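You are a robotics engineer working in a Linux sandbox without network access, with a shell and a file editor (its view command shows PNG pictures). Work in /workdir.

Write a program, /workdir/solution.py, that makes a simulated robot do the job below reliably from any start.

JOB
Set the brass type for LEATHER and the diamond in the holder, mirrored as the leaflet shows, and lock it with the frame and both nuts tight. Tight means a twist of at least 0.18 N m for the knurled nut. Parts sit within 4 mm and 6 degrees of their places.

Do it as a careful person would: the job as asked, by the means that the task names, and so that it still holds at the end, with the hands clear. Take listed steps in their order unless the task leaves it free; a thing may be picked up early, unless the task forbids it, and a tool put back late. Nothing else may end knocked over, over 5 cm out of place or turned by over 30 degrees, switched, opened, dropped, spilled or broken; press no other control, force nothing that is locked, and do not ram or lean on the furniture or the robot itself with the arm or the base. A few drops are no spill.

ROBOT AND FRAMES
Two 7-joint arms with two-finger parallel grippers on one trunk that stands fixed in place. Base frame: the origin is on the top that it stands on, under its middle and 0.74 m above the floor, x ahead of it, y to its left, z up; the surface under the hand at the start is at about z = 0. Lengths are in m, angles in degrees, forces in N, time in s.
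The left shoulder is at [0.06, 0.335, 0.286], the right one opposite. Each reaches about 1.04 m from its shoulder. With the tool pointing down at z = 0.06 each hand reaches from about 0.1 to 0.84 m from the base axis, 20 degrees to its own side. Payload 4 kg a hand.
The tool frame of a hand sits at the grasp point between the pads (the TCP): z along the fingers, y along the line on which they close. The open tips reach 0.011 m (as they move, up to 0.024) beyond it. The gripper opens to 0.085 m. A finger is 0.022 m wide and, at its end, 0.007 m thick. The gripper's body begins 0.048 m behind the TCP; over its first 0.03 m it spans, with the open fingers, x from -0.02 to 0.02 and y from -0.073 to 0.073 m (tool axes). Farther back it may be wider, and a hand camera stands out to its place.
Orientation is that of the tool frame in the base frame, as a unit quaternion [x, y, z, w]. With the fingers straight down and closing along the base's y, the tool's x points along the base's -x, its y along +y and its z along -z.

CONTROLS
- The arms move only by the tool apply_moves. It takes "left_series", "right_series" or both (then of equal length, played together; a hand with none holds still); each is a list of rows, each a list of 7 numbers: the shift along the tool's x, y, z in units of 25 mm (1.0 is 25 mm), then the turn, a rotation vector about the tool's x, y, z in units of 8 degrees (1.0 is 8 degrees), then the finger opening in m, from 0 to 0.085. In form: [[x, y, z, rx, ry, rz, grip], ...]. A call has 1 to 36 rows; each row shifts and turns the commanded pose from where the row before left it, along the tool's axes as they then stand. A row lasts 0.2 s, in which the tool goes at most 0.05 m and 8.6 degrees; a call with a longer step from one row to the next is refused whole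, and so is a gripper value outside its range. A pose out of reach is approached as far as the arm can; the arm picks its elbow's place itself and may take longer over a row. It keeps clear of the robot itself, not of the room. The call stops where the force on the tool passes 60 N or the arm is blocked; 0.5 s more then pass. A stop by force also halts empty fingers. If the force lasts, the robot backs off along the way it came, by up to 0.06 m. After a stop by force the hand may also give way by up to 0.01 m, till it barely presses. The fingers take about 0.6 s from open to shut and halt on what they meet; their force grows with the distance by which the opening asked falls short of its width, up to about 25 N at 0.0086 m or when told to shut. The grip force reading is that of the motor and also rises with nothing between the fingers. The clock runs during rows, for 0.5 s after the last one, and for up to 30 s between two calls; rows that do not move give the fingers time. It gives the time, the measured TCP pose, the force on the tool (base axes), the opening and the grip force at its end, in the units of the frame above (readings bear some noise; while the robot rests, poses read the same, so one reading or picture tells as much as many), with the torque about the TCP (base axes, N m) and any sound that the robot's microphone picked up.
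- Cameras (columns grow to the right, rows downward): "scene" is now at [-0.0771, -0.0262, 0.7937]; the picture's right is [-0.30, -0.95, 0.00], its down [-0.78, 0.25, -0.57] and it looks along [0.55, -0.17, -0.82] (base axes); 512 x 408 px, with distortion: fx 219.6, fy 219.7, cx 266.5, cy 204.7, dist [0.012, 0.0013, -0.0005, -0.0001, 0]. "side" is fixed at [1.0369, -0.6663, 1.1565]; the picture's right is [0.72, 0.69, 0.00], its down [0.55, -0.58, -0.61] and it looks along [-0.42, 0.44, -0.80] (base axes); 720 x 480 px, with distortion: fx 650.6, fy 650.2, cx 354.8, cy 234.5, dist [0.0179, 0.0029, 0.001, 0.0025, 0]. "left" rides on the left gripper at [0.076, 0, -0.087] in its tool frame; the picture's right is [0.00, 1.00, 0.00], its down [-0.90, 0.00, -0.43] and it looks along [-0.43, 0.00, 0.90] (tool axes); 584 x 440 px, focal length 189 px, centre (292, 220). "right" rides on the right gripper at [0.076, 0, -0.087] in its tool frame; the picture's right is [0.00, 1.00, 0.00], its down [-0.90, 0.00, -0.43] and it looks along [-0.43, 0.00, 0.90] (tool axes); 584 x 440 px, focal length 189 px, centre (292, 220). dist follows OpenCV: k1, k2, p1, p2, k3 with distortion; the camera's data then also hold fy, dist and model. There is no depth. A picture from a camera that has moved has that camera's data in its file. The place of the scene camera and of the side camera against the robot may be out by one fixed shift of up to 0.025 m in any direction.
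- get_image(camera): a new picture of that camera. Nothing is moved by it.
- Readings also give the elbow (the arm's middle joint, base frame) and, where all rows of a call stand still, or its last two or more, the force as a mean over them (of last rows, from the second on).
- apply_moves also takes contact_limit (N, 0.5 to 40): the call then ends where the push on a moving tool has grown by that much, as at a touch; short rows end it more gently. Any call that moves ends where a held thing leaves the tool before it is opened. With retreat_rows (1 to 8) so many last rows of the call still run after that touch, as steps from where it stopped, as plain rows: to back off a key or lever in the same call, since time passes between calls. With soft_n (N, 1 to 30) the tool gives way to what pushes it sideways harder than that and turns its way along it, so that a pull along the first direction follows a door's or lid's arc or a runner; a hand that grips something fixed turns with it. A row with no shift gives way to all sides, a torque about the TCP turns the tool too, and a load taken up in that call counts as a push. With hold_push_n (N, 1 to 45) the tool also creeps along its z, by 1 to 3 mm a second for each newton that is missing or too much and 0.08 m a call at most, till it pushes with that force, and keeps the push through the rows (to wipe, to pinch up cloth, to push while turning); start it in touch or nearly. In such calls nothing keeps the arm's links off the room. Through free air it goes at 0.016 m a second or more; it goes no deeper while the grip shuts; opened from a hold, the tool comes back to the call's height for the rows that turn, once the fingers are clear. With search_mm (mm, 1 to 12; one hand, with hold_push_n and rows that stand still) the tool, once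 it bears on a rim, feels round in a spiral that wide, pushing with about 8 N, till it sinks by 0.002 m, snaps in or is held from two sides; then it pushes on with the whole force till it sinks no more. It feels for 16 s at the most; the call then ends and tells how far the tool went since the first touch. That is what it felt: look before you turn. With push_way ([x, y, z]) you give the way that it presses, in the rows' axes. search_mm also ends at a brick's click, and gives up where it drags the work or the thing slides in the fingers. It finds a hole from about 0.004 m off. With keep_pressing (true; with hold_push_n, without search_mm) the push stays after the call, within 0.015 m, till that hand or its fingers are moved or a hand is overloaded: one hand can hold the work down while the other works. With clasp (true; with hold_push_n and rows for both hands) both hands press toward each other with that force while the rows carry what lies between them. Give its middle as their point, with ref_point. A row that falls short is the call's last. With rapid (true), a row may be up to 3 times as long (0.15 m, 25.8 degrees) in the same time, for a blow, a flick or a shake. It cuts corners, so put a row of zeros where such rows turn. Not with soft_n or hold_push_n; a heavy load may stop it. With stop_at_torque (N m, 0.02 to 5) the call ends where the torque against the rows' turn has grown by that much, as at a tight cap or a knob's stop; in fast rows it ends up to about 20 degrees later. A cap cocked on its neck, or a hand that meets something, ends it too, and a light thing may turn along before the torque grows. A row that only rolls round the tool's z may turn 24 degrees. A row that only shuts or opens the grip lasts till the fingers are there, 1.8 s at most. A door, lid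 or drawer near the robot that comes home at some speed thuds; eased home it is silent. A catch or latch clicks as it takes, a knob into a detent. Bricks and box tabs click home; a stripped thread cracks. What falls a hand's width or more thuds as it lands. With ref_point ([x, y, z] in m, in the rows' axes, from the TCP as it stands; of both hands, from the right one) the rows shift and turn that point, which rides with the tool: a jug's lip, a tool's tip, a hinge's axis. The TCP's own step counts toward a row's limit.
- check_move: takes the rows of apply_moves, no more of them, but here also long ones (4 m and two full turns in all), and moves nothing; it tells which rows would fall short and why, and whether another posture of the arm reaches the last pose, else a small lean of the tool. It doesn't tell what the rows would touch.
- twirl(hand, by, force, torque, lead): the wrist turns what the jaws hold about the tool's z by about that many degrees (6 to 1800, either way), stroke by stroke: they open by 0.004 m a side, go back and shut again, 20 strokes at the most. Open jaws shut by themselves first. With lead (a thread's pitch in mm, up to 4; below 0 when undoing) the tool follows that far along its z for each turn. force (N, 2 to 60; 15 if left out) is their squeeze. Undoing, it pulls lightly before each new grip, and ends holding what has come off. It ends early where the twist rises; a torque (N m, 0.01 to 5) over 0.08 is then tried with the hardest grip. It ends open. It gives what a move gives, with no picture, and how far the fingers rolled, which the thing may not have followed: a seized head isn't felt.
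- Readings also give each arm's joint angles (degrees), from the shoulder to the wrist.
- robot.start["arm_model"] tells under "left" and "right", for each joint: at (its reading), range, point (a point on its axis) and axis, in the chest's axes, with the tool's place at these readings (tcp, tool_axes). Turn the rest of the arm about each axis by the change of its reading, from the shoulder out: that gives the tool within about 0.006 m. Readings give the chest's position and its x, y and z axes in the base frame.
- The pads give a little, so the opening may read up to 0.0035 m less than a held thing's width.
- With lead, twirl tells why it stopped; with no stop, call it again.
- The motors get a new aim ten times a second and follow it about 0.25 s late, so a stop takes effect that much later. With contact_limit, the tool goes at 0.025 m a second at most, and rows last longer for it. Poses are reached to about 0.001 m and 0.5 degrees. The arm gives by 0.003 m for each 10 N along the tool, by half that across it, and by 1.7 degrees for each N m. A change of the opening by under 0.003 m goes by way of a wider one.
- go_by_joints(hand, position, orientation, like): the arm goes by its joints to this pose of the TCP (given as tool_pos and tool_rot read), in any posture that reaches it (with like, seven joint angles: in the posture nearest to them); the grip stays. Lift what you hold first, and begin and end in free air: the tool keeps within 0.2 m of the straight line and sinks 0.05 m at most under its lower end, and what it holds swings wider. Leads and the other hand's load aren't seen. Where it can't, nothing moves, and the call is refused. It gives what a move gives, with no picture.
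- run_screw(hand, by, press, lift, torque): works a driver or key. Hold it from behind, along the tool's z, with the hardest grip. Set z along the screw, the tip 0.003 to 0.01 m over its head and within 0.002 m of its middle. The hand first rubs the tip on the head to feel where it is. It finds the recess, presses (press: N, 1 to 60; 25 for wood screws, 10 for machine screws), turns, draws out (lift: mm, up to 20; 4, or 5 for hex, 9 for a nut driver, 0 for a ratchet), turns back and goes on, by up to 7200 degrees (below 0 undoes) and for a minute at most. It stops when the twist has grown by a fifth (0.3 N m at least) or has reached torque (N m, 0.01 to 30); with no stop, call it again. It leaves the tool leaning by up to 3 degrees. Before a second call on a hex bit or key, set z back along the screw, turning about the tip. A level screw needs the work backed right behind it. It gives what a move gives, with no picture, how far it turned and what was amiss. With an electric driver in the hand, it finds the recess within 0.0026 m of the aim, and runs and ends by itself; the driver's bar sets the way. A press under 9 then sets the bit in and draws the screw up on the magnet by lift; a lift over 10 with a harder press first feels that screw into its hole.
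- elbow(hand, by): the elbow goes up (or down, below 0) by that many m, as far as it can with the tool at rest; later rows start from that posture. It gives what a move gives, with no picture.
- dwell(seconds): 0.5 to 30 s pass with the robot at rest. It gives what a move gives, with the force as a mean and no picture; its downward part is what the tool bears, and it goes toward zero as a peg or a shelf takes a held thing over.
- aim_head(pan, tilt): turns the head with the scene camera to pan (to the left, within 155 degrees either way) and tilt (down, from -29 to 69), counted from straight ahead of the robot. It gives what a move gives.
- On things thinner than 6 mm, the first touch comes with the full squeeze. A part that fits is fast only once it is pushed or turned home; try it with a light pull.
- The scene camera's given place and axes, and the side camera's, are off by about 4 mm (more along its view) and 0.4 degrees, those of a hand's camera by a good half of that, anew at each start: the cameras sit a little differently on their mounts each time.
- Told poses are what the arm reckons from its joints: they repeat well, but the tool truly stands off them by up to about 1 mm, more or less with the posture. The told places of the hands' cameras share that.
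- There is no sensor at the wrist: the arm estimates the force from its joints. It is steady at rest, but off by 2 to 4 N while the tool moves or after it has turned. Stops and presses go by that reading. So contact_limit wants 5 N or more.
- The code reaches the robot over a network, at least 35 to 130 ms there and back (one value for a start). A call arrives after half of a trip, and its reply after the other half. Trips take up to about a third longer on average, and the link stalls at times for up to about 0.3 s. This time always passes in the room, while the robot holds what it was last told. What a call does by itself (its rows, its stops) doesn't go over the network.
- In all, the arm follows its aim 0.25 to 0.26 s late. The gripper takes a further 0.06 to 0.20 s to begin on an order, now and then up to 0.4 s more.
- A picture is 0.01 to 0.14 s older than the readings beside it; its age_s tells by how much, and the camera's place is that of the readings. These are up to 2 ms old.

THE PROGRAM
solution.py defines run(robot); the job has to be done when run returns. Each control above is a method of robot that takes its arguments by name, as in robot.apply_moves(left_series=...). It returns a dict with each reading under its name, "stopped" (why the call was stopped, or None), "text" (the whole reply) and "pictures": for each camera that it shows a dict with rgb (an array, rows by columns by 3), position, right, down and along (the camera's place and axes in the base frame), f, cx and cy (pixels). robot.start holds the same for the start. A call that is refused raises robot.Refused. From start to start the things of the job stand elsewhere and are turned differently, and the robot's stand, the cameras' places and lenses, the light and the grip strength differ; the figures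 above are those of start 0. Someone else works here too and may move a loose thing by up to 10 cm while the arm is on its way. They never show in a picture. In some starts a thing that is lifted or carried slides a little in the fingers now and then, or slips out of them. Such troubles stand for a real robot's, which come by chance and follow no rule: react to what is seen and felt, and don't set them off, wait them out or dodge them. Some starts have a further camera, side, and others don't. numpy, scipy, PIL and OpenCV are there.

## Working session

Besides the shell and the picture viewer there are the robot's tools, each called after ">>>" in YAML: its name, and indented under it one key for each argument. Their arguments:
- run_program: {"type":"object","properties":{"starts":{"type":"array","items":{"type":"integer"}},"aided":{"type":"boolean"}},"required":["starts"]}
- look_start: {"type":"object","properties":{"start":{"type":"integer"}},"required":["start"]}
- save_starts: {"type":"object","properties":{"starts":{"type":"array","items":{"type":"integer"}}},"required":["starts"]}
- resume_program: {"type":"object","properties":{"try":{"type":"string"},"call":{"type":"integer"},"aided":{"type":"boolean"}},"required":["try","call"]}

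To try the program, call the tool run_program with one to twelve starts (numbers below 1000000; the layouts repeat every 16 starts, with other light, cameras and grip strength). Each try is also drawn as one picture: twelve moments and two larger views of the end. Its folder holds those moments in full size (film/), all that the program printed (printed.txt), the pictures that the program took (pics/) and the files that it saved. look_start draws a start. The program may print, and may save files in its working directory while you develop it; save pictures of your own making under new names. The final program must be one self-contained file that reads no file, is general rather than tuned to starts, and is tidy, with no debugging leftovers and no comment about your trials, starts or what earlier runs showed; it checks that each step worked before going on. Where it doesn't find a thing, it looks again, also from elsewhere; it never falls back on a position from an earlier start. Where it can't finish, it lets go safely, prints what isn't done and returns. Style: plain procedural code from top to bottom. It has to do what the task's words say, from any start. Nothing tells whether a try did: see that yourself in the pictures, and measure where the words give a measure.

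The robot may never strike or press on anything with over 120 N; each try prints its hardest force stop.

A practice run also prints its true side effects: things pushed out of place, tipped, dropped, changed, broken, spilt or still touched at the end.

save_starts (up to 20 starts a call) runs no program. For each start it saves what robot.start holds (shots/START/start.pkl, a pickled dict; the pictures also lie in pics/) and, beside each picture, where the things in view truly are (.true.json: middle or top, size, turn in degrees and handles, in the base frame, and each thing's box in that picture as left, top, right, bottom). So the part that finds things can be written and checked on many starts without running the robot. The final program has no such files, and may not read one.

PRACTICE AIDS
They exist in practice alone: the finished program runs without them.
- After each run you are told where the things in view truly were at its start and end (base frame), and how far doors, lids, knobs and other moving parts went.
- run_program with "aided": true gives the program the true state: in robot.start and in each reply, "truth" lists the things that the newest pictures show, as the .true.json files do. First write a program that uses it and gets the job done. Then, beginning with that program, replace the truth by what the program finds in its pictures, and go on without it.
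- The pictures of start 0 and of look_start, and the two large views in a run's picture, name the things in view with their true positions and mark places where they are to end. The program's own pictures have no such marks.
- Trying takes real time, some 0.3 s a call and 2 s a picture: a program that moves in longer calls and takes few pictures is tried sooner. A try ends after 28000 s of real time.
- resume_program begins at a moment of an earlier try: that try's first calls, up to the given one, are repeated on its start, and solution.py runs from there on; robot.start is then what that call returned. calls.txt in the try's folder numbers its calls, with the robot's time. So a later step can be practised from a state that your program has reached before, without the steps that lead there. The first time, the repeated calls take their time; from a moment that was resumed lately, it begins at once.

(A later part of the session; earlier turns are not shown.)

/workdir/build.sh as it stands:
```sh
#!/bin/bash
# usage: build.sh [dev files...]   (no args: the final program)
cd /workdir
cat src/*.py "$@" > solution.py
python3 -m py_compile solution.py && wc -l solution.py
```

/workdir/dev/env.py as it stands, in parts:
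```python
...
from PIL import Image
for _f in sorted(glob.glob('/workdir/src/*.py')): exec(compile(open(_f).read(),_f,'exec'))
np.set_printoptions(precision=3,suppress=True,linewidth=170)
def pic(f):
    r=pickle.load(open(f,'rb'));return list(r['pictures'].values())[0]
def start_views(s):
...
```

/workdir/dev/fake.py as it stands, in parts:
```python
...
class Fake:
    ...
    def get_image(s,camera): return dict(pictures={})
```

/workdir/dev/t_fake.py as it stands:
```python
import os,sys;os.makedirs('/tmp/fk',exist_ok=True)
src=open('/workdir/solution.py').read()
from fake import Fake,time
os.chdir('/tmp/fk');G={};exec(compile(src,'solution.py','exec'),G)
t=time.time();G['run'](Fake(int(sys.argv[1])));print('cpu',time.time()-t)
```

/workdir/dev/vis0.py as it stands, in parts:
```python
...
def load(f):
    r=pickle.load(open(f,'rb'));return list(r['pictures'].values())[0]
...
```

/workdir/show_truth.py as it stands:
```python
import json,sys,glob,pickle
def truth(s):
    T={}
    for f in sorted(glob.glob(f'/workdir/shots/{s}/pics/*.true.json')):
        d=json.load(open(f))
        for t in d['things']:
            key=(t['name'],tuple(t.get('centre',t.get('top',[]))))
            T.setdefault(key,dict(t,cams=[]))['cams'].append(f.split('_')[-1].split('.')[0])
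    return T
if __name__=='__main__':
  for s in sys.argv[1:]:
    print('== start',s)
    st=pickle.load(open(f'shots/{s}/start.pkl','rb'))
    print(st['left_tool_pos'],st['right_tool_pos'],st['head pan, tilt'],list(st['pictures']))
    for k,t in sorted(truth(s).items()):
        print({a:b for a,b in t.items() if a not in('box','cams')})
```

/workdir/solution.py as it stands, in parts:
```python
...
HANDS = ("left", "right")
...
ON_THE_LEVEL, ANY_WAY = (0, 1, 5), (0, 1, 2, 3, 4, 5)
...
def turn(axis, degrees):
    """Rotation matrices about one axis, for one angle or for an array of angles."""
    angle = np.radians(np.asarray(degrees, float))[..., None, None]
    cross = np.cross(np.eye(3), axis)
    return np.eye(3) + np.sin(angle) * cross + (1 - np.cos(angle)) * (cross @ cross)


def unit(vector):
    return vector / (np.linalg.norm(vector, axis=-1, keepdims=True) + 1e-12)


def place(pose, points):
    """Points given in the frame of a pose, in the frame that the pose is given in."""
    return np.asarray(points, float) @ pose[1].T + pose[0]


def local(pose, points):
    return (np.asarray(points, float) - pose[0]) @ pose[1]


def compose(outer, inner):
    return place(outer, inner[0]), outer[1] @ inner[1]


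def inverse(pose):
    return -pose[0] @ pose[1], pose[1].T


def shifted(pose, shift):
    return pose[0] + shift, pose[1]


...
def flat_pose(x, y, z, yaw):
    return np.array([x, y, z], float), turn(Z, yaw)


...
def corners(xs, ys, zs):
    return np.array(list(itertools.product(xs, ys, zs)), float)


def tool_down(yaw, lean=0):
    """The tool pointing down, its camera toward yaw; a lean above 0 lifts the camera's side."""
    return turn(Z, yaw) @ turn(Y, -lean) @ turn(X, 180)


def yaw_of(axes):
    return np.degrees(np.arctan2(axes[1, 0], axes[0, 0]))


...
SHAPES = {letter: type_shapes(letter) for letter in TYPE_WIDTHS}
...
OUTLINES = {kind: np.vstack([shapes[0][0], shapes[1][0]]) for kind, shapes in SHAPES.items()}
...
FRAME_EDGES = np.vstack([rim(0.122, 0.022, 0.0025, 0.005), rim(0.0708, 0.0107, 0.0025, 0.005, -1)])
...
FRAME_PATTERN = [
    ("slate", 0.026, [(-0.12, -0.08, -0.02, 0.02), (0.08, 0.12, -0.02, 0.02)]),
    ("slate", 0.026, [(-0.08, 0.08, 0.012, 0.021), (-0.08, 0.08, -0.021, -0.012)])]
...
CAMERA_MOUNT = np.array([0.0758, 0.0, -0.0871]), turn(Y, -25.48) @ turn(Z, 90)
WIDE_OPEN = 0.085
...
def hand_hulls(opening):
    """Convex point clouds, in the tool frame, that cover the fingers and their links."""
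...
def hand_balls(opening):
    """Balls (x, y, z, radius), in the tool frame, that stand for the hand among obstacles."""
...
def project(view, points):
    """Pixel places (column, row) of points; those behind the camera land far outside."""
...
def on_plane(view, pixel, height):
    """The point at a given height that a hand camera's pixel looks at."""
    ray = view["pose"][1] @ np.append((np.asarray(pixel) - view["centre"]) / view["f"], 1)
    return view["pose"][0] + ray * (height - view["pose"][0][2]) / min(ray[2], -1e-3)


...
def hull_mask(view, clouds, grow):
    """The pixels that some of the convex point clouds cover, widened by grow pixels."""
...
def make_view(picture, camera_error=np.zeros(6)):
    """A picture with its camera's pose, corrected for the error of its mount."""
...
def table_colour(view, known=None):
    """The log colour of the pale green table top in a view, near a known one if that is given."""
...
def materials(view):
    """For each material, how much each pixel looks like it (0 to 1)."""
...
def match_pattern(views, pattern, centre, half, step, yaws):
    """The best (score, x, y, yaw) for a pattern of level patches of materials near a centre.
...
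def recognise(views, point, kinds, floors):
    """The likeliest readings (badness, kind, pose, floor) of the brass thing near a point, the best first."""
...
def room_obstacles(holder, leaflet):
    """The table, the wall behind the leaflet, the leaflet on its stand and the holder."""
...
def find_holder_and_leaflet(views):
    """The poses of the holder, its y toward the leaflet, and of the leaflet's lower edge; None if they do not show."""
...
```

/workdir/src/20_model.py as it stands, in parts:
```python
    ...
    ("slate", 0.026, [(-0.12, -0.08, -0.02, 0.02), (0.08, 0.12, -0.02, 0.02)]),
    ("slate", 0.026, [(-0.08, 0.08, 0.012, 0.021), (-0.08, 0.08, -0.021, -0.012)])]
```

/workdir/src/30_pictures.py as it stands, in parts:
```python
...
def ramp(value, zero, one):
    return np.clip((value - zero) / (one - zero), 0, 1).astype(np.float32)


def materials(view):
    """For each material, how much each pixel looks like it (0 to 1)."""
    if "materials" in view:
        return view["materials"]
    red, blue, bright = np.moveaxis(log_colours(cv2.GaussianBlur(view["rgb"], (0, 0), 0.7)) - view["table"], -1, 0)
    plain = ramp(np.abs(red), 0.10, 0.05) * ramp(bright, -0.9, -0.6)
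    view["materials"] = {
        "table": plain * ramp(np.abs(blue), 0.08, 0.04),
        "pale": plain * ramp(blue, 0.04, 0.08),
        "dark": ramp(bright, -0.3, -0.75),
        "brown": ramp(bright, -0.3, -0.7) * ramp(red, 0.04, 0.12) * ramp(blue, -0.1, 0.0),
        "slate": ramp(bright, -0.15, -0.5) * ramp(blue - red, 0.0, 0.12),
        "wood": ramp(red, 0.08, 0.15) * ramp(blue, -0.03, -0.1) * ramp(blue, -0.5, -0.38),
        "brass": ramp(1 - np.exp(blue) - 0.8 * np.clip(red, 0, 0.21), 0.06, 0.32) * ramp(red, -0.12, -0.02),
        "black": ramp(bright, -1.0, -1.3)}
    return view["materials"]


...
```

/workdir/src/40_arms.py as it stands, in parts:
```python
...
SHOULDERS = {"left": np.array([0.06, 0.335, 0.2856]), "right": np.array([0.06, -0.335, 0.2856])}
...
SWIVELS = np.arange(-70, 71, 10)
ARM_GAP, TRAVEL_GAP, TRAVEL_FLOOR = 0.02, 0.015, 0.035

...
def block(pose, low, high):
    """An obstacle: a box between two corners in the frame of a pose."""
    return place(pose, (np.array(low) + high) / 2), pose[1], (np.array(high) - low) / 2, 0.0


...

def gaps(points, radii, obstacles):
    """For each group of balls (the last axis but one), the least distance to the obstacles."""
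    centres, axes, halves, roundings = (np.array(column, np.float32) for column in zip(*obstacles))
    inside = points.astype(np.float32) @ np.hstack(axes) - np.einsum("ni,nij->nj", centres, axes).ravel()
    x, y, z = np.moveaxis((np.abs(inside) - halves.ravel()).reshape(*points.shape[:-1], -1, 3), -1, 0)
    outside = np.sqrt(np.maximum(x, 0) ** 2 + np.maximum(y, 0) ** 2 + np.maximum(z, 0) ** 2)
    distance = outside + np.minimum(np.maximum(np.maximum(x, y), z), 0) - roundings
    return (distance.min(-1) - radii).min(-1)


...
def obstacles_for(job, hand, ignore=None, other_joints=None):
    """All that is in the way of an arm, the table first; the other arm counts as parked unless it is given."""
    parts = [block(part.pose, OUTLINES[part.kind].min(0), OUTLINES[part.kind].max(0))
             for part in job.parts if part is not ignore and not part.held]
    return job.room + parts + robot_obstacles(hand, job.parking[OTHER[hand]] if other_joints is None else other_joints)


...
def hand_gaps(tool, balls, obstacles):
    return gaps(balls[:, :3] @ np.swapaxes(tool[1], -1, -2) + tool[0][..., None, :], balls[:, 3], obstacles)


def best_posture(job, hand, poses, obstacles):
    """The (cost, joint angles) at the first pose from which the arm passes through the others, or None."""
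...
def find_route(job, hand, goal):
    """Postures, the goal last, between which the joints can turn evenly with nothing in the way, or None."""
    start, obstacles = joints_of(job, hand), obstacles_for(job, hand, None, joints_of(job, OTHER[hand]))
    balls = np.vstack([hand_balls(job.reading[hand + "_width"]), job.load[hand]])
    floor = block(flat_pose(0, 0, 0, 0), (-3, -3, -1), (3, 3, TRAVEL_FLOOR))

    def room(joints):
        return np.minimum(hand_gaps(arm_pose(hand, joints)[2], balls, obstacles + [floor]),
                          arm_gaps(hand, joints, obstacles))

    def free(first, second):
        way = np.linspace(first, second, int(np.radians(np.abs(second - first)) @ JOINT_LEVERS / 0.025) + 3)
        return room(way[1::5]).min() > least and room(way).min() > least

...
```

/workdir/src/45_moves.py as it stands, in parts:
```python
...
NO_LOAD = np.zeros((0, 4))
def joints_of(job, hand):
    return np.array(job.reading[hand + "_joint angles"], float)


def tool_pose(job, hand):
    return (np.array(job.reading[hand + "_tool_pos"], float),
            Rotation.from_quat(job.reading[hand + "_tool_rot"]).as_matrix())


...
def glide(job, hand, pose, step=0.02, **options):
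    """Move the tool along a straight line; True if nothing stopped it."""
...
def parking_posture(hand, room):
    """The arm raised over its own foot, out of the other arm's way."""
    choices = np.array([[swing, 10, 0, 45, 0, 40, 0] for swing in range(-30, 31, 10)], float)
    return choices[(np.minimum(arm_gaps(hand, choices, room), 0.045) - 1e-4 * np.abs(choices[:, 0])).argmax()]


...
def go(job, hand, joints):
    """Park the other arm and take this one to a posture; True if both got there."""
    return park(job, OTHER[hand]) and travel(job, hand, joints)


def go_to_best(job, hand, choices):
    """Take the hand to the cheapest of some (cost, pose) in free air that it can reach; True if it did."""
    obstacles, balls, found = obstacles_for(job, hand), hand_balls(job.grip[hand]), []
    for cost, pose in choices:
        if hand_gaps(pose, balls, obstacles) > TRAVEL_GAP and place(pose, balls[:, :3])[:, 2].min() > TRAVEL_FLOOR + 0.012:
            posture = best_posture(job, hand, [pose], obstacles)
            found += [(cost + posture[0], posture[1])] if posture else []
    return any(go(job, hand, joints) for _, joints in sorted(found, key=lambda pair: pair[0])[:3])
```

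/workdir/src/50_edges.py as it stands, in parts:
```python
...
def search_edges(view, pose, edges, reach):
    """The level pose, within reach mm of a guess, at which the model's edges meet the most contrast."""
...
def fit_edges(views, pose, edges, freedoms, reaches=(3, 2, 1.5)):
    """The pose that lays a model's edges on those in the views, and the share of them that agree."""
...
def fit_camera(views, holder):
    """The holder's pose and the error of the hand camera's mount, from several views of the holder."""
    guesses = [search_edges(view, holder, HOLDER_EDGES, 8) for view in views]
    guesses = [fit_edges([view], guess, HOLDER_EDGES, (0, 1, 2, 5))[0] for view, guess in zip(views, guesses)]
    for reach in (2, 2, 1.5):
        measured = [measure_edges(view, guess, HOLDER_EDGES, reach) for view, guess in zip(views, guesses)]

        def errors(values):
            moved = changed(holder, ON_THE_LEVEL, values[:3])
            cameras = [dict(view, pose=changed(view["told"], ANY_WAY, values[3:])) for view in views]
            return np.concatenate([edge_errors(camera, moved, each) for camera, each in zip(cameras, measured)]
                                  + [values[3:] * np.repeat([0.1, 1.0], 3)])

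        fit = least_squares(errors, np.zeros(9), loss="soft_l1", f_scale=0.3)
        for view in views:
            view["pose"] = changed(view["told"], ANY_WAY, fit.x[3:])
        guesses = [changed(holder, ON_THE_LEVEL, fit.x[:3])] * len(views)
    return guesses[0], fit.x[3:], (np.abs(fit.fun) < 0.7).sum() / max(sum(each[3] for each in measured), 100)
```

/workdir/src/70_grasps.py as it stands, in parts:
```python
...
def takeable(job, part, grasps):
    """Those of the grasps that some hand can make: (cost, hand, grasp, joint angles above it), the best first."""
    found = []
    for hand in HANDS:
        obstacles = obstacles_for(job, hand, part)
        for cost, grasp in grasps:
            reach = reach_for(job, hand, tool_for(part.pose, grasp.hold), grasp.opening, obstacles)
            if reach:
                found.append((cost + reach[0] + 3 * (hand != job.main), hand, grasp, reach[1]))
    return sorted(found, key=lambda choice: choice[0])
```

```bash
cd /workdir; python3 - <<'E'
import re
def sub(f,a,b,n=1):
    s=open(f).read();assert a in s,(f,a);open(f,'w').write(s.replace(a,b,n))
s=open('src/45_moves.py').read()
s=s[:s.index('def go_to_best')]+'''def go_to_best(job, hand, choices):
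    """Take the hand to the start of the cheapest of some (cost, poses) in free air; gives the poses, or None."""
    obstacles, balls, found = obstacles_for(job, hand), hand_balls(job.grip[hand]), []
    for cost, poses in choices:
        if all(hand_gaps(pose, balls, obstacles + [HEADROOM]) > TRAVEL_GAP for pose in poses):
            posture = best_posture(job, hand, poses, obstacles)
            found += [(cost + posture[0], posture[1], poses)] if posture else []
    return next((poses for _, joints, poses in sorted(found, key=lambda each: each[0])[:3] if go(job, hand, joints)), None)
'''
open('src/45_moves.py','w').write(s)
sub('src/40_arms.py','ARM_GAP, TRAVEL_GAP, TRAVEL_FLOOR = 0.02, 0.015, 0.035','ARM_GAP, TRAVEL_GAP = 0.02, 0.015')
sub('src/40_arms.py','''    floor = block(flat_pose(0, 0, 0, 0), (-3, -3, -1), (3, 3, TRAVEL_FLOOR))
''','')
sub('src/40_arms.py','obstacles + [floor]','obstacles + [HEADROOM]')
sub('src/40_arms.py','''def gaps(points''','''HEADROOM = block(flat_pose(0, 0, 0, 0), (-3, -3, -1), (3, 3, 0.035))


def gaps(points''')
sub('src/50_edges.py','HOLDER_EDGES, 8)','HOLDER_EDGES, 12)')
E
cat > src/65_looking.py <<'E'


# ---------------------------------------------------------------- looking for things

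BOARD_TOP, FRAME_HEIGHTS = 0.009, (0.0235, 0.0115, 0.0025)
WORK_AREA = np.array([0.62, 0.35])


def look(job, hand, opening=None):
    """A view from a hand's camera, with the fingers left out."""
    view = make_view(job.robot.get_image(camera=hand)["pictures"][hand], job.camera_error[hand])
    view["tool"] = compose(view["told"], inverse(CAMERA_MOUNT))
    fingers = [place(view["tool"], hull) for hull in hand_hulls(opening or job.reading[hand + "_width"])]
    view["free"] = ~hull_mask(view, fingers, 2 if job.camera_error[hand].any() else 7)
    view["table"] = table_colour(view, job.table.get(hand, table_colour(view)))
    job.table.setdefault(hand, view["table"])
    return view


def camera_at(point, axes):
    """The pose of a tool with given axes whose camera is at a point."""
    return point - axes @ CAMERA_MOUNT[0], axes


def calibrate(job, hand):
    """Learn from the holder how a hand's camera sits on its mount, and where that arm finds the holder."""
    views = []
    for height in (0.272, 0.31):
        for yaw, along in ((90, 0.06), (90, -0.06), (0, 0.05), (-90, 0)):
            tools = [(abs(skew) / 20, job.holder[1] @ tool_down(yaw + skew)) for skew in (0, -20, 20, -40, 40)]
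            middle = place(job.holder, (along, 0, height))
            if go_to_best(job, hand, [(cost, [camera_at(middle + 0.015 * axes[:, 0], axes)]) for cost, axes in tools]):
                views.append(look(job, hand))
        if len(views) >= 3:
            holder, error, share = fit_camera(views, job.holder)
            if share > 0.6:
                job.holder_for[hand], job.camera_error[hand] = holder, error
                return True
    return False


def look_down(job, point, distance, stride=0.0, facing=None):
    """Views of a point from above, by whichever hand gets there: one, or two that are a stride apart."""
    choices = []
    for yaw, lean in itertools.product(range(0, 360, 30), (0, 20, 40, 55)):
        heading, slant = turn(Z, yaw) @ X, max(lean - 25, 0)
        first = camera_at(point + distance * (turn(Z, yaw) @ turn(Y, -slant) @ Z), tool_down(yaw, lean))
        second = shifted(first, stride * heading * (1 if lean < 10 else -1))
        cost = lean / 20 + (0 if facing is None else np.linalg.norm(heading - facing) * 2)
        choices.append((cost, [first, second] if stride else [first]))
    for hand in job.hands:
        poses = go_to_best(job, hand, choices)
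        if poses:
            return [look(job, hand)] + [look(job, hand) for pose in poses[1:] if glide(job, hand, pose)]
    return []


def note_spots(job, view):
    """Add to the job's spots the places where a view shows brass that no known thing explains."""
    known = [place(part.pose, OUTLINES[part.kind]) for part in job.parts if not part.held]
    known.append(place(job.leaflet, corners((-0.23, 0.23), (-0.01, 0.01), (0.01, 0.31)) @ turn(X, -27).T))
    brass = (materials(view)["brass"] > 0.5) & view["free"] & ~hull_mask(view, known, 4)
    joined = cv2.morphologyEx(brass.astype(np.uint8), cv2.MORPH_CLOSE, np.ones((7, 7), np.uint8))
    _, _, stats, centres = cv2.connectedComponentsWithStats(joined)
    for area, centre in zip(stats[1:, cv2.CC_STAT_AREA], centres[1:]):
        point = on_plane(view, centre, 0.016)
        size = area * (local(view["pose"], point)[2] / view["f"]) ** 2
        steep = unit(view["pose"][0] - point)[2] > 0.6
        fresh = all(np.linalg.norm(point - other) > 0.03 for other in job.spots + job.dismissed)
        if 5e-5 < size < 2e-3 and steep and fresh and (np.abs(local(job.holder, point)[:2]) < WORK_AREA).all():
            job.spots.append(point)


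def survey(job):
    """Look over the whole table from above, each time from other places, and note what may be a part."""
    draw = np.random.default_rng(job.surveys)
    scatter = 0.05 * min(job.surveys, 1)
    job.surveys, job.overview, job.dismissed = job.surveys + 1, [], []
    for x, y in ((-0.42, 0.12), (-0.42, -0.14), (-0.14, -0.14), (0.14, -0.14), (0.4, -0.14), (0.4, 0.12), (0.14, 0.1),
                 (-0.14, 0.1)):
        point = place(job.holder, (x, y, 0)) + draw.uniform(-scatter, scatter, 3) * [1, 1, 0]
        job.overview += look_down(job, point, 0.3)
    for view in job.overview:
        note_spots(job, view)


def new_part(kind, pose, floor, doubt):
    return SimpleNamespace(kind=kind, pose=pose, floor=floor, doubt=doubt, held=False, set=False, misses=0)


def identify(job, point):
    """Look closely at a spot and add the brass part that is there, if any, to the job's parts."""
    views = look_down(job, point, 0.17, stride=0.06)
    floors = [0.0, BOARD_TOP]
    if (np.abs(local(job.holder, point)[:2]) < [0.14, 0.04]).all():
        floors = [0.0, 0.010, 0.024, 0.031]
    readings = recognise(views, point, list(SHAPES), floors) if len(views) == 2 else []
    if readings and readings[0][0] < 0.3:
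        doubt, kind, pose, floor = readings[0]
        if all(np.linalg.norm(part.pose[0] - pose[0]) > 0.012 for part in job.parts):
            job.parts.append(new_part(kind, pose, floor, doubt))
        return
    job.dismissed.append(point)


def identify_all(job):
    """Identify all noted spots, the nearest first."""
    while job.spots:
        here = tool_pose(job, job.hands[0])[0]
        job.spots.sort(key=lambda point: -np.linalg.norm(point - here))
        identify(job, job.spots.pop())


def find_frame(job, views):
    """Add the locking frame to the job's parts if it shows in the views and bears a closer look."""
    score, x, y, yaw = match_pattern(views, FRAME_PATTERN, job.holder[0], 0.55, 0.006, range(0, 180, 5))
    close = look_down(job, np.array([x, y, 0]), 0.22, stride=0.05) if score > 0.4 else []
    if not close:
        return
    _, x, y, yaw = match_pattern(close, FRAME_PATTERN, (x, y), 0.04, 0.002, yaw + np.arange(-8, 9))
    fits = [fit_edges(close, search_edges(close[0], flat_pose(x, y, height, yaw), FRAME_EDGES, 10), FRAME_EDGES, ON_THE_LEVEL)
            for height in FRAME_HEIGHTS]
    pose, share = max(fits, key=lambda fit: fit[1])
    if share > 0.6:
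        job.parts.append(new_part("frame", pose, min(pose[0][2] - 0.0025, BOARD_TOP), 1 - share))
        if pose[0][2] > 0.02:
            job.room += [block(pose, (x - 0.008, -0.04, -0.02), (x + 0.008, 0.04, -0.0025)) for x in (-0.065, 0.065)]
E
cat > src/90_main.py <<'E'


# ---------------------------------------------------------------- the job

def start_job(robot):
    job = SimpleNamespace(robot=robot, reading=robot.start, parts=[], spots=[], dismissed=[], overview=[], surveys=0,
                          table={}, holder_for={}, parking=None, load=dict.fromkeys(HANDS, NO_LOAD),
                          grip=dict.fromkeys(HANDS, WIDE_OPEN), camera_error=dict.fromkeys(HANDS, np.zeros(6)))
    job.aim = {hand: tool_pose(job, hand) for hand in HANDS}
    return job


def find_room(job):
    """Find the holder and the leaflet, turning the head if the first pictures do not show them; True if found."""
    pictures = [(name, job.robot.start["pictures"][name]) for name in ("scene", "left", "right")]
    views = []
    for pan in (0, 35, -35, 70, -70, None):
        for name, picture in pictures:
            views.append(make_view(picture))
            if name in HANDS:
                fingers = [place(job.aim[name], hull) for hull in hand_hulls(WIDE_OPEN)]
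                views[-1]["free"] = ~hull_mask(views[-1], fingers, 7)
            views[-1]["table"] = table_colour(views[-1], table_colour(views[-1]))
        found = find_holder_and_leaflet(views)
        if found:
            job.holder, job.leaflet = found
            job.room = room_obstacles(*found)
            job.parking = {hand: parking_posture(hand, job.room) for hand in HANDS}
            job.hands = sorted(HANDS, key=lambda hand: local(job.holder, SHOULDERS[hand])[1])
            return True
        if pan is not None:
            job.reading = job.robot.aim_head(pan=pan, tilt=55)
            pictures = [("scene", job.robot.get_image(camera="scene")["pictures"]["scene"])]
    return False


def prepare(job):
    """Find the fixed things and make the hands' cameras ready; True if at least one hand can work."""
    if not find_room(job):
        return False
    for hand in job.hands[::-1]:
        if calibrate(job, hand):
            job.holder = job.holder_for[hand]
            job.room = room_obstacles(job.holder, job.leaflet)
    job.hands = [hand for hand in job.hands if hand in job.holder_for]
    return bool(job.hands)
E
sed -i 's/3 \* (hand != job.main)/3 * (hand != job.hands[0])/; s/    for hand in HANDS:\n        obstacles = obstacles_for(job, hand, part)/XX/' src/70_grasps.py
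cat > dev/hook.py <<'E'


import pickle as _pickle, time as _time, builtins as _b, traceback as _tb
np.set_printoptions(precision=3,suppress=True,linewidth=200)
_LOG=open('log.txt','w');_S=SimpleNamespace(job=None,n=0,truth={},depth=0)
def _f(x):
    if isinstance(x,(float,np.floating)): return f'{x:.3g}' if abs(x)<100 else f'{x:.0f}'
    if isinstance(x,np.ndarray): return '['+' '.join(_f(float(v)) for v in x.ravel())+']'
    if isinstance(x,(list,tuple)): return '('+' '.join(_f(v) for v in x)+')'
    return str(x)
def log(*a):
    _LOG.write(f"{_S.job.reading['time_s'] if _S.job else 0:.0f} "+' '.join(_f(x) for x in a)+'\n');_LOG.flush()
def print(*a):
    log('PRINT',*a)
    if 'done' in str(a[0]).lower(): _b.print(*a)
def rel(a,b):
    d=compose(inverse(a),b);return np.r_[d[0]*1000,Rotation.from_matrix(d[1]).as_rotvec(degrees=True)].round(1)
def kind_of(n):
    return n.split()[1].upper() if n.startswith('letter') else {'diamond type':'D','knurled nut':'nut','locking frame':'frame'}.get(n,n)
def mm(p): return (np.asarray(p)*1000).round(1)
def near_truth(p):
    c=[t for t in _S.truth if kind_of(t['name']) in OUTLINES and 'centre' in t]
    if not c: return ''
    t=min(c,key=lambda t:np.linalg.norm(t['centre']-p));return (kind_of(t['name']),'off',mm(t['centre']-p),t['yaw'],t.get('tilt'))
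class _Robot:
    def __init__(s,r): s.r=r;s.start=r.start;s.Refused=r.Refused
    def __getattr__(s,name):
        def call(**k):
            try: r=getattr(s.r,name)(**k)
            except s.Refused as e: log('REFUSED',name,str(e)[:150]);raise
            _S.n+=1
            if name=='get_image': _S.truth=r.get('truth',[]);_S.pic=r['pictures']
            elif r.get('stopped') and 'contact_limit' not in k and name!='twirl' and 'search_mm' not in k: log('STOPPED',name,r['stopped'][:90])
            if name=='twirl': log('twirl',k['by'],k.get('torque'),r.get('fingers rolled'),str(r['stopped'])[:40])
            if 'sound' in r or 'heard' in r.get('text',''): log('SOUND',[l for l in r['text'].split('\n') if 'sound' in l or 'heard' in l])
            return r
        return call
def _wrap(name,after):
    f=globals()[name]
    def g(*a,**k):
        t=_time.process_time();r=f(*a,**k);after(r,_time.process_time()-t,*a,**k);return r
    globals()[name]=g
_sj=start_job
def start_job(robot):
    _S.job=_sj(_Robot(robot));return _S.job
def _saw(v,dt,job,hand,opening=None):
    v['n']=_S.n;p=dict(_S.pic[hand]);p['rgb']=cv2.imencode('.png',p['rgb'],[cv2.IMWRITE_PNG_COMPRESSION,1])[1]
    _pickle.dump(dict(pic=p,hand=hand,err=job.camera_error[hand],width=opening or job.reading[hand+'_width'],table=v['table'],truth=_S.truth),open(f'w{_S.n:04d}.pkl','wb'))
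_wrap('look',_saw)
_wrap('fit_camera',lambda r,dt,views,h:log('fit_camera',len(views),rel(h,r[0]),r[1],r[2],'cpu',dt))
_wrap('survey',lambda r,dt,job:log('survey',[v['n'] for v in job.overview],[mm(s[:2]).round() for s in job.spots]))
_wrap('recognise',lambda r,dt,views,p,*a:log('recognise',[v['n'] for v in views],mm(p),[(x[1],round(float(x[0]),3),x[3],round(yaw_of(x[2][1])),round(x[2][1][2,2],1)) for x in r[:3]],near_truth(r[0][2][0] if r else p),'cpu',dt))
_wrap('find_frame',lambda r,dt,job,v:log('find_frame',_S.n,[(mm(p.pose[0]),yaw_of(p.pose[1]),p.doubt,near_truth(p.pose[0])) for p in job.parts if p.kind=='frame'],'cpu',dt))
_wrap('travel',lambda r,dt,job,hand,goal:r or log('TRAVEL FAILED',hand,joints_of(job,hand),goal))
_wrap('look_down',lambda r,dt,job,p,*a,**k:r or log('NO VIEW',mm(p)))
E
cat > dev/e11.py <<'E'
def run(robot):
    job=start_job(robot);prepare(job);log('holder',mm(job.holder[0]),yaw_of(job.holder[1]),job.hands)
    survey(job);find_frame(job,job.overview);identify_all(job);log('end',sorted(p.kind for p in job.parts),'cpu',_time.process_time())
E
grep -n "HANDS" src/70_grasps.py; sed -i 's/    for hand in HANDS:/    for hand in job.hands:/' src/70_grasps.py
cat >> dev/env.py <<'E'
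def wview(run,n):
    r=pickle.load(open(glob.glob(f'/workdir/runs/{run}*/w{n:04d}.pkl')[0],'rb'));p=dict(r['pic']);p['rgb']=cv2.imdecode(p['rgb'],1)
    v=make_view(p,r['err']);v['tool']=compose(v['told'],inverse(CAMERA_MOUNT));v['truth']=r['truth'];v['hand']=r['hand'];v['n']=n;v['width']=r['width']
    v['free']=~hull_mask(v,[place(v['tool'],c) for c in hand_hulls(r['width'])],2 if r['err'].any() else 7);v['table']=r['table'];return v
def zoom(v,p,r=0.03,n=160,img=None):
    c=project(v,np.array(p));s=np.abs(project(v,np.array(p)+r*np.eye(3))-c).max()
    M=np.array([[2*s/n,0,c[0]-s],[0,2*s/n,c[1]-s]]);return cv2.warpAffine(v['rgb'] if img is None else img,M,(n,n),flags=cv2.INTER_CUBIC|cv2.WARP_INVERSE_MAP)[::-1,::-1]
E
./build.sh dev/hook.py dev/e11.py
cat > dev/e12.py <<'E'
def run(robot):
    job=start_job(robot);find_room(job)
    T=robot.start['truth'];n=[0]
    def lk(job,hand,opening=None): n[0]+=1;return {'n':hand[0]}
    globals()['look']=lk;globals()['fit_camera']=lambda v,h:(h,np.ones(6),1);globals()['note_spots']=lambda j,v:None
    out=[]
    for h in job.hands[::-1]: n[0]=0;calibrate(job,h);out.append(n[0])
    t0=job.reading['time_s'];survey(job);t1=job.reading['time_s'];s=''.join(v['n'] for v in job.overview);o=''
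    for t in T:
        if kind_of(t['name']) in OUTLINES:
            v=look_down(job,np.array(t['centre']),0.17,0.06);o+=v[0]['n'] if v else '?'
    _b.print(out,t0,s,t1,o,job.reading['time_s'])
E
cat src/*.py dev/hook.py dev/e12.py > /tmp/s12.py; cd dev; sed -i "s#open('/workdir/solution.py')#open(sys.argv[2] if len(sys.argv)>2 else '/workdir/solution.py')#" t_fake.py; seq 0 15 | OMP_NUM_THREADS=1 xargs -P2 -I{} sh -c 'echo {} $(python3 t_fake.py {} /tmp/s12.py 2>&1 | tail -4)'
```

```text
91:    for hand in HANDS:
1150 solution.py
1 [4, 4] 57.9 rrrrrrrr 86.0 rrrrrrrrrr? 124.0 cpu 2.163316488265991
0 [4, 4] 57.8 rrrrrrrr 85.8 rrrrrrrrrrrr 141.7 cpu 2.222118377685547
2 [4, 4] 58.9 rrrrrrrr 86.9 lrrrrrrrrrrrr 159.3 cpu 2.160613775253296
3 [4, 4] 57.6 rrrrrrrr 82.0 rrrrrrrlrrrrr 153.2 cpu 2.2356817722320557
4 [4, 4] 57.8 rrrrrrrr 86.6 rrrrrrrrrrrrr 152.6 cpu 2.3186469078063965
5 [4, 4] 57.6 rrrrrrrr 85.4 rrrrrrrlrrlrr 187.2 cpu 2.297579050064087
7 [4, 4] 57.6 rrrrrrrr 82.1 rrrrrrrrrrrrr 152.2 cpu 2.340360641479492
6 [3, 4] 55.1 rrrrrrrr 88.9 rrrrlrrrrrr 175.1 cpu 4.656734228134155
8 [3, 4] 54.4 rrrrrrrr 88.3 rrrrrrrrrrr 159.0 cpu 2.502917766571045
9 [4, 4] 57.6 rrrrrrrr 82.1 rrrrrrrrrrrrr 136.7 cpu 2.1646347045898438
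10 [4, 4] 71.0 llllllll 108.8 lllllllllllll 164.8 cpu 2.305171251296997
11 [4, 4] 57.1 rrrrrrrr 81.6 rrrr?rrrrrrr 133.7 cpu 2.211700201034546
12 [4, 4] 58.1 rrrrrrrr 86.1 rrrrrrr?rrrr 130.3 cpu 2.179457426071167
13 [4, 4] 58.2 rrrrrrrr 86.0 rrrrrrrrrrrrr 139.3 cpu 2.291869878768921
14 [4, 4] 58.5 rrrrrrrr 86.4 rrrrrrrrrrrrr 136.8 cpu 2.329223394393921
15 [3, 4] 54.4 rrrrrrrr 88.4 rrrrrrrrrrr 155.7 cpu 2.122676134109497
```

```bash
cd /workdir; cat > sub.py <<'E'
def sub(f,a,b,n=1):
    f=f if '/' in f else [x for x in __import__('glob').glob('/workdir/src/*.py') if f in x][0]
    s=open(f).read();assert a in s,(f,a);open(f,'w').write(s.replace(a,b,n))
def cut(f,a,b,new):
    "replace from a up to (not including) b"
    f=f if '/' in f else [x for x in __import__('glob').glob('/workdir/src/*.py') if f in x][0]
    s=open(f).read();i=s.index(a);j=s.index(b,i+1) if b else len(s);open(f,'w').write(s[:i]+new+s[j:])
E
python3 - <<'E'
from sub import *
cut('65_','def look_down','    for hand in job.hands:','''def look_down(job, point, distance, stride=0.0):
    """Views of a point from above, by whichever hand gets there: one, or two that are a stride apart."""
    choices = []
    for yaw, (lean, slant, extra) in itertools.product(range(0, 360, 30), LOOKING_LEANS):
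        first = camera_at(point + (distance + extra) * (turn(Z, yaw) @ turn(Y, -slant) @ Z), tool_down(yaw, lean))
        second = shifted(first, stride * (turn(Z, yaw) @ X) * (1 if lean < 10 else -1))
        choices.append((lean / 20, [first, second] if stride else [first]))
''')
sub('65_','WORK_AREA = np.array([0.62, 0.35])','''WORK_AREA = np.array([0.62, 0.35])
# Ways to look at a far place: the tool's lean, the slant of the line of sight, and how much farther off.
LOOKING_LEANS = ((0, 0, 0), (20, 0, 0), (40, 15, 0), (45, 25, 0.02), (55, 33, 0.05))''')
E
cat src/*.py dev/hook.py dev/e12.py > /tmp/s12.py; cd dev; echo 1 11 12 | tr ' ' '\n' | OMP_NUM_THREADS=1 xargs -P2 -I{} sh -c 'echo {} $(python3 t_fake.py {} /tmp/s12.py 2>&1 | tail -4)'; cd ..; ./build.sh dev/hook.py dev/e11.py; ./py <<'E'
from show_truth import truth
H=pickle.load(open('holders.pkl','rb'))
for s in range(0,32,3):
    st,V=start_views(s);f=[t for k,t in truth(s).items() if 'locking' in k[0]][0];t=time.time()
    r=match_pattern([v for k,v in V.items() if k!='side'],FRAME_PATTERN,H[s%16][0][0],0.55,0.006,range(0,180,5));print(s,np.round(r,3),f['centre'],f['yaw']%180,round(time.time()-t,1))
E
```

```text
11 [4, 4] 57.1 rrrrrrrr 81.8 rrrrrrrrrrrr 138.3 cpu 2.6328158378601074
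1 [4, 4] 57.9 rrrrrrrr 82.6 rrrrrrrrrrr 130.9 cpu 2.7427427768707275
12 [4, 4] 58.1 rrrrrrrr 82.7 rrrrrrrrrrrr 138.6 cpu 2.743800401687622
1150 solution.py
0 [  1.05    0.794  -0.596 175.   ] [0.806, -0.092, 0.024] 98.0 0.1
3 [  1.05   -0.048  -0.552 115.   ] [0.791, -0.005, 0.024] 101.0 0.1
6 [ 1.05  -0.086 -0.784  5.   ] [0.558, -0.512, 0.024] 48.0 0.1
9 [  1.05    1.046  -0.47  175.   ] [0.805, -0.057, 0.024] 80.0 0.1
12 [  1.05   0.71  -0.59 115.  ] [0.796, -0.039, 0.024] 64.0 0.1
15 [ 1.05   0.076 -0.756 85.   ] [0.609, -0.377, 0.024] 51.0 0.1
18 [  1.05    0.774  -0.566 115.   ] [0.802, -0.08, 0.024] 101.0 0.1
21 [  1.05    0.696  -0.522 125.   ] [0.744, -0.093, 0.024] 99.0 0.1
24 [ 1.05   0.104 -0.786 40.   ] [0.574, -0.467, 0.024] 67.0 0.1
27 [  1.05    0.93   -0.562 175.   ] [0.807, -0.006, 0.024] 74.0 0.1
30 [  1.05   0.95  -0.59 115.  ] [0.773, 0.039, 0.024] 78.0 0.1
```

```bash
cd /workdir; python3 - <<'E'
from sub import *
sub('30_','''        "dark": ramp(bright, -0.3, -0.75),
''','''        "dark": ramp(bright, -0.3, -0.75),
        "warm": ramp(bright, -0.9, -0.6) * ramp(blue - red, 0.08, 0.02),
''')
sub('20_','''(-0.08, 0.08, -0.021, -0.012)])]''','''(-0.08, 0.08, -0.021, -0.012)]),
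    ("warm", 0.009, [(-0.12, 0.12, 0.035, 0.05)]), ("warm", 0.009, [(-0.12, 0.12, -0.05, -0.035)]),
    ("warm", 0.009, [(0.135, 0.15, -0.02, 0.02), (-0.15, -0.135, -0.02, 0.02)])]''')
E
./build.sh dev/hook.py dev/e11.py; ./py <<'E'
from show_truth import truth
H=pickle.load(open('holders.pkl','rb'))
for s in range(0,32,3):
    st,V=start_views(s);f=[t for k,t in truth(s).items() if 'locking' in k[0]][0];t=time.time()
    r=match_pattern([v for k,v in V.items() if k!='side'],FRAME_PATTERN,H[s%16][0][0],0.55,0.006,range(0,180,5));print(s,np.round(r,3),f['centre'],f['yaw']%180,round(time.time()-t,1))
E
```

```text
1153 solution.py
0 [ 0.728 -0.01   0.004  5.   ] [0.806, -0.092, 0.024] 98.0 0.1
3 [ 0.718 -0.036 -0.006  0.   ] [0.791, -0.005, 0.024] 101.0 0.1
6 [ 0.763  0.556 -0.514 50.   ] [0.558, -0.512, 0.024] 48.0 0.1
9 [ 0.793 -0.04  -0.008  5.   ] [0.805, -0.057, 0.024] 80.0 0.1
12 [ 0.717 -0.04  -0.002  0.   ] [0.796, -0.039, 0.024] 64.0 0.1
15 [ 0.857  0.604 -0.384 50.   ] [0.609, -0.377, 0.024] 51.0 0.1
18 [ 0.736 -0.042  0.004  5.   ] [0.802, -0.08, 0.024] 101.0 0.1
21 [  0.834   0.732  -0.096 100.   ] [0.744, -0.093, 0.024] 99.0 0.1
24 [ 0.827  0.572 -0.468 65.   ] [0.574, -0.467, 0.024] 67.0 0.1
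27 [ 0.717 -0.024  0.002  0.   ] [0.807, -0.006, 0.024] 74.0 0.1
30 [ 0.762  0.77   0.034 80.   ] [0.773, 0.039, 0.024] 78.0 0.1
```

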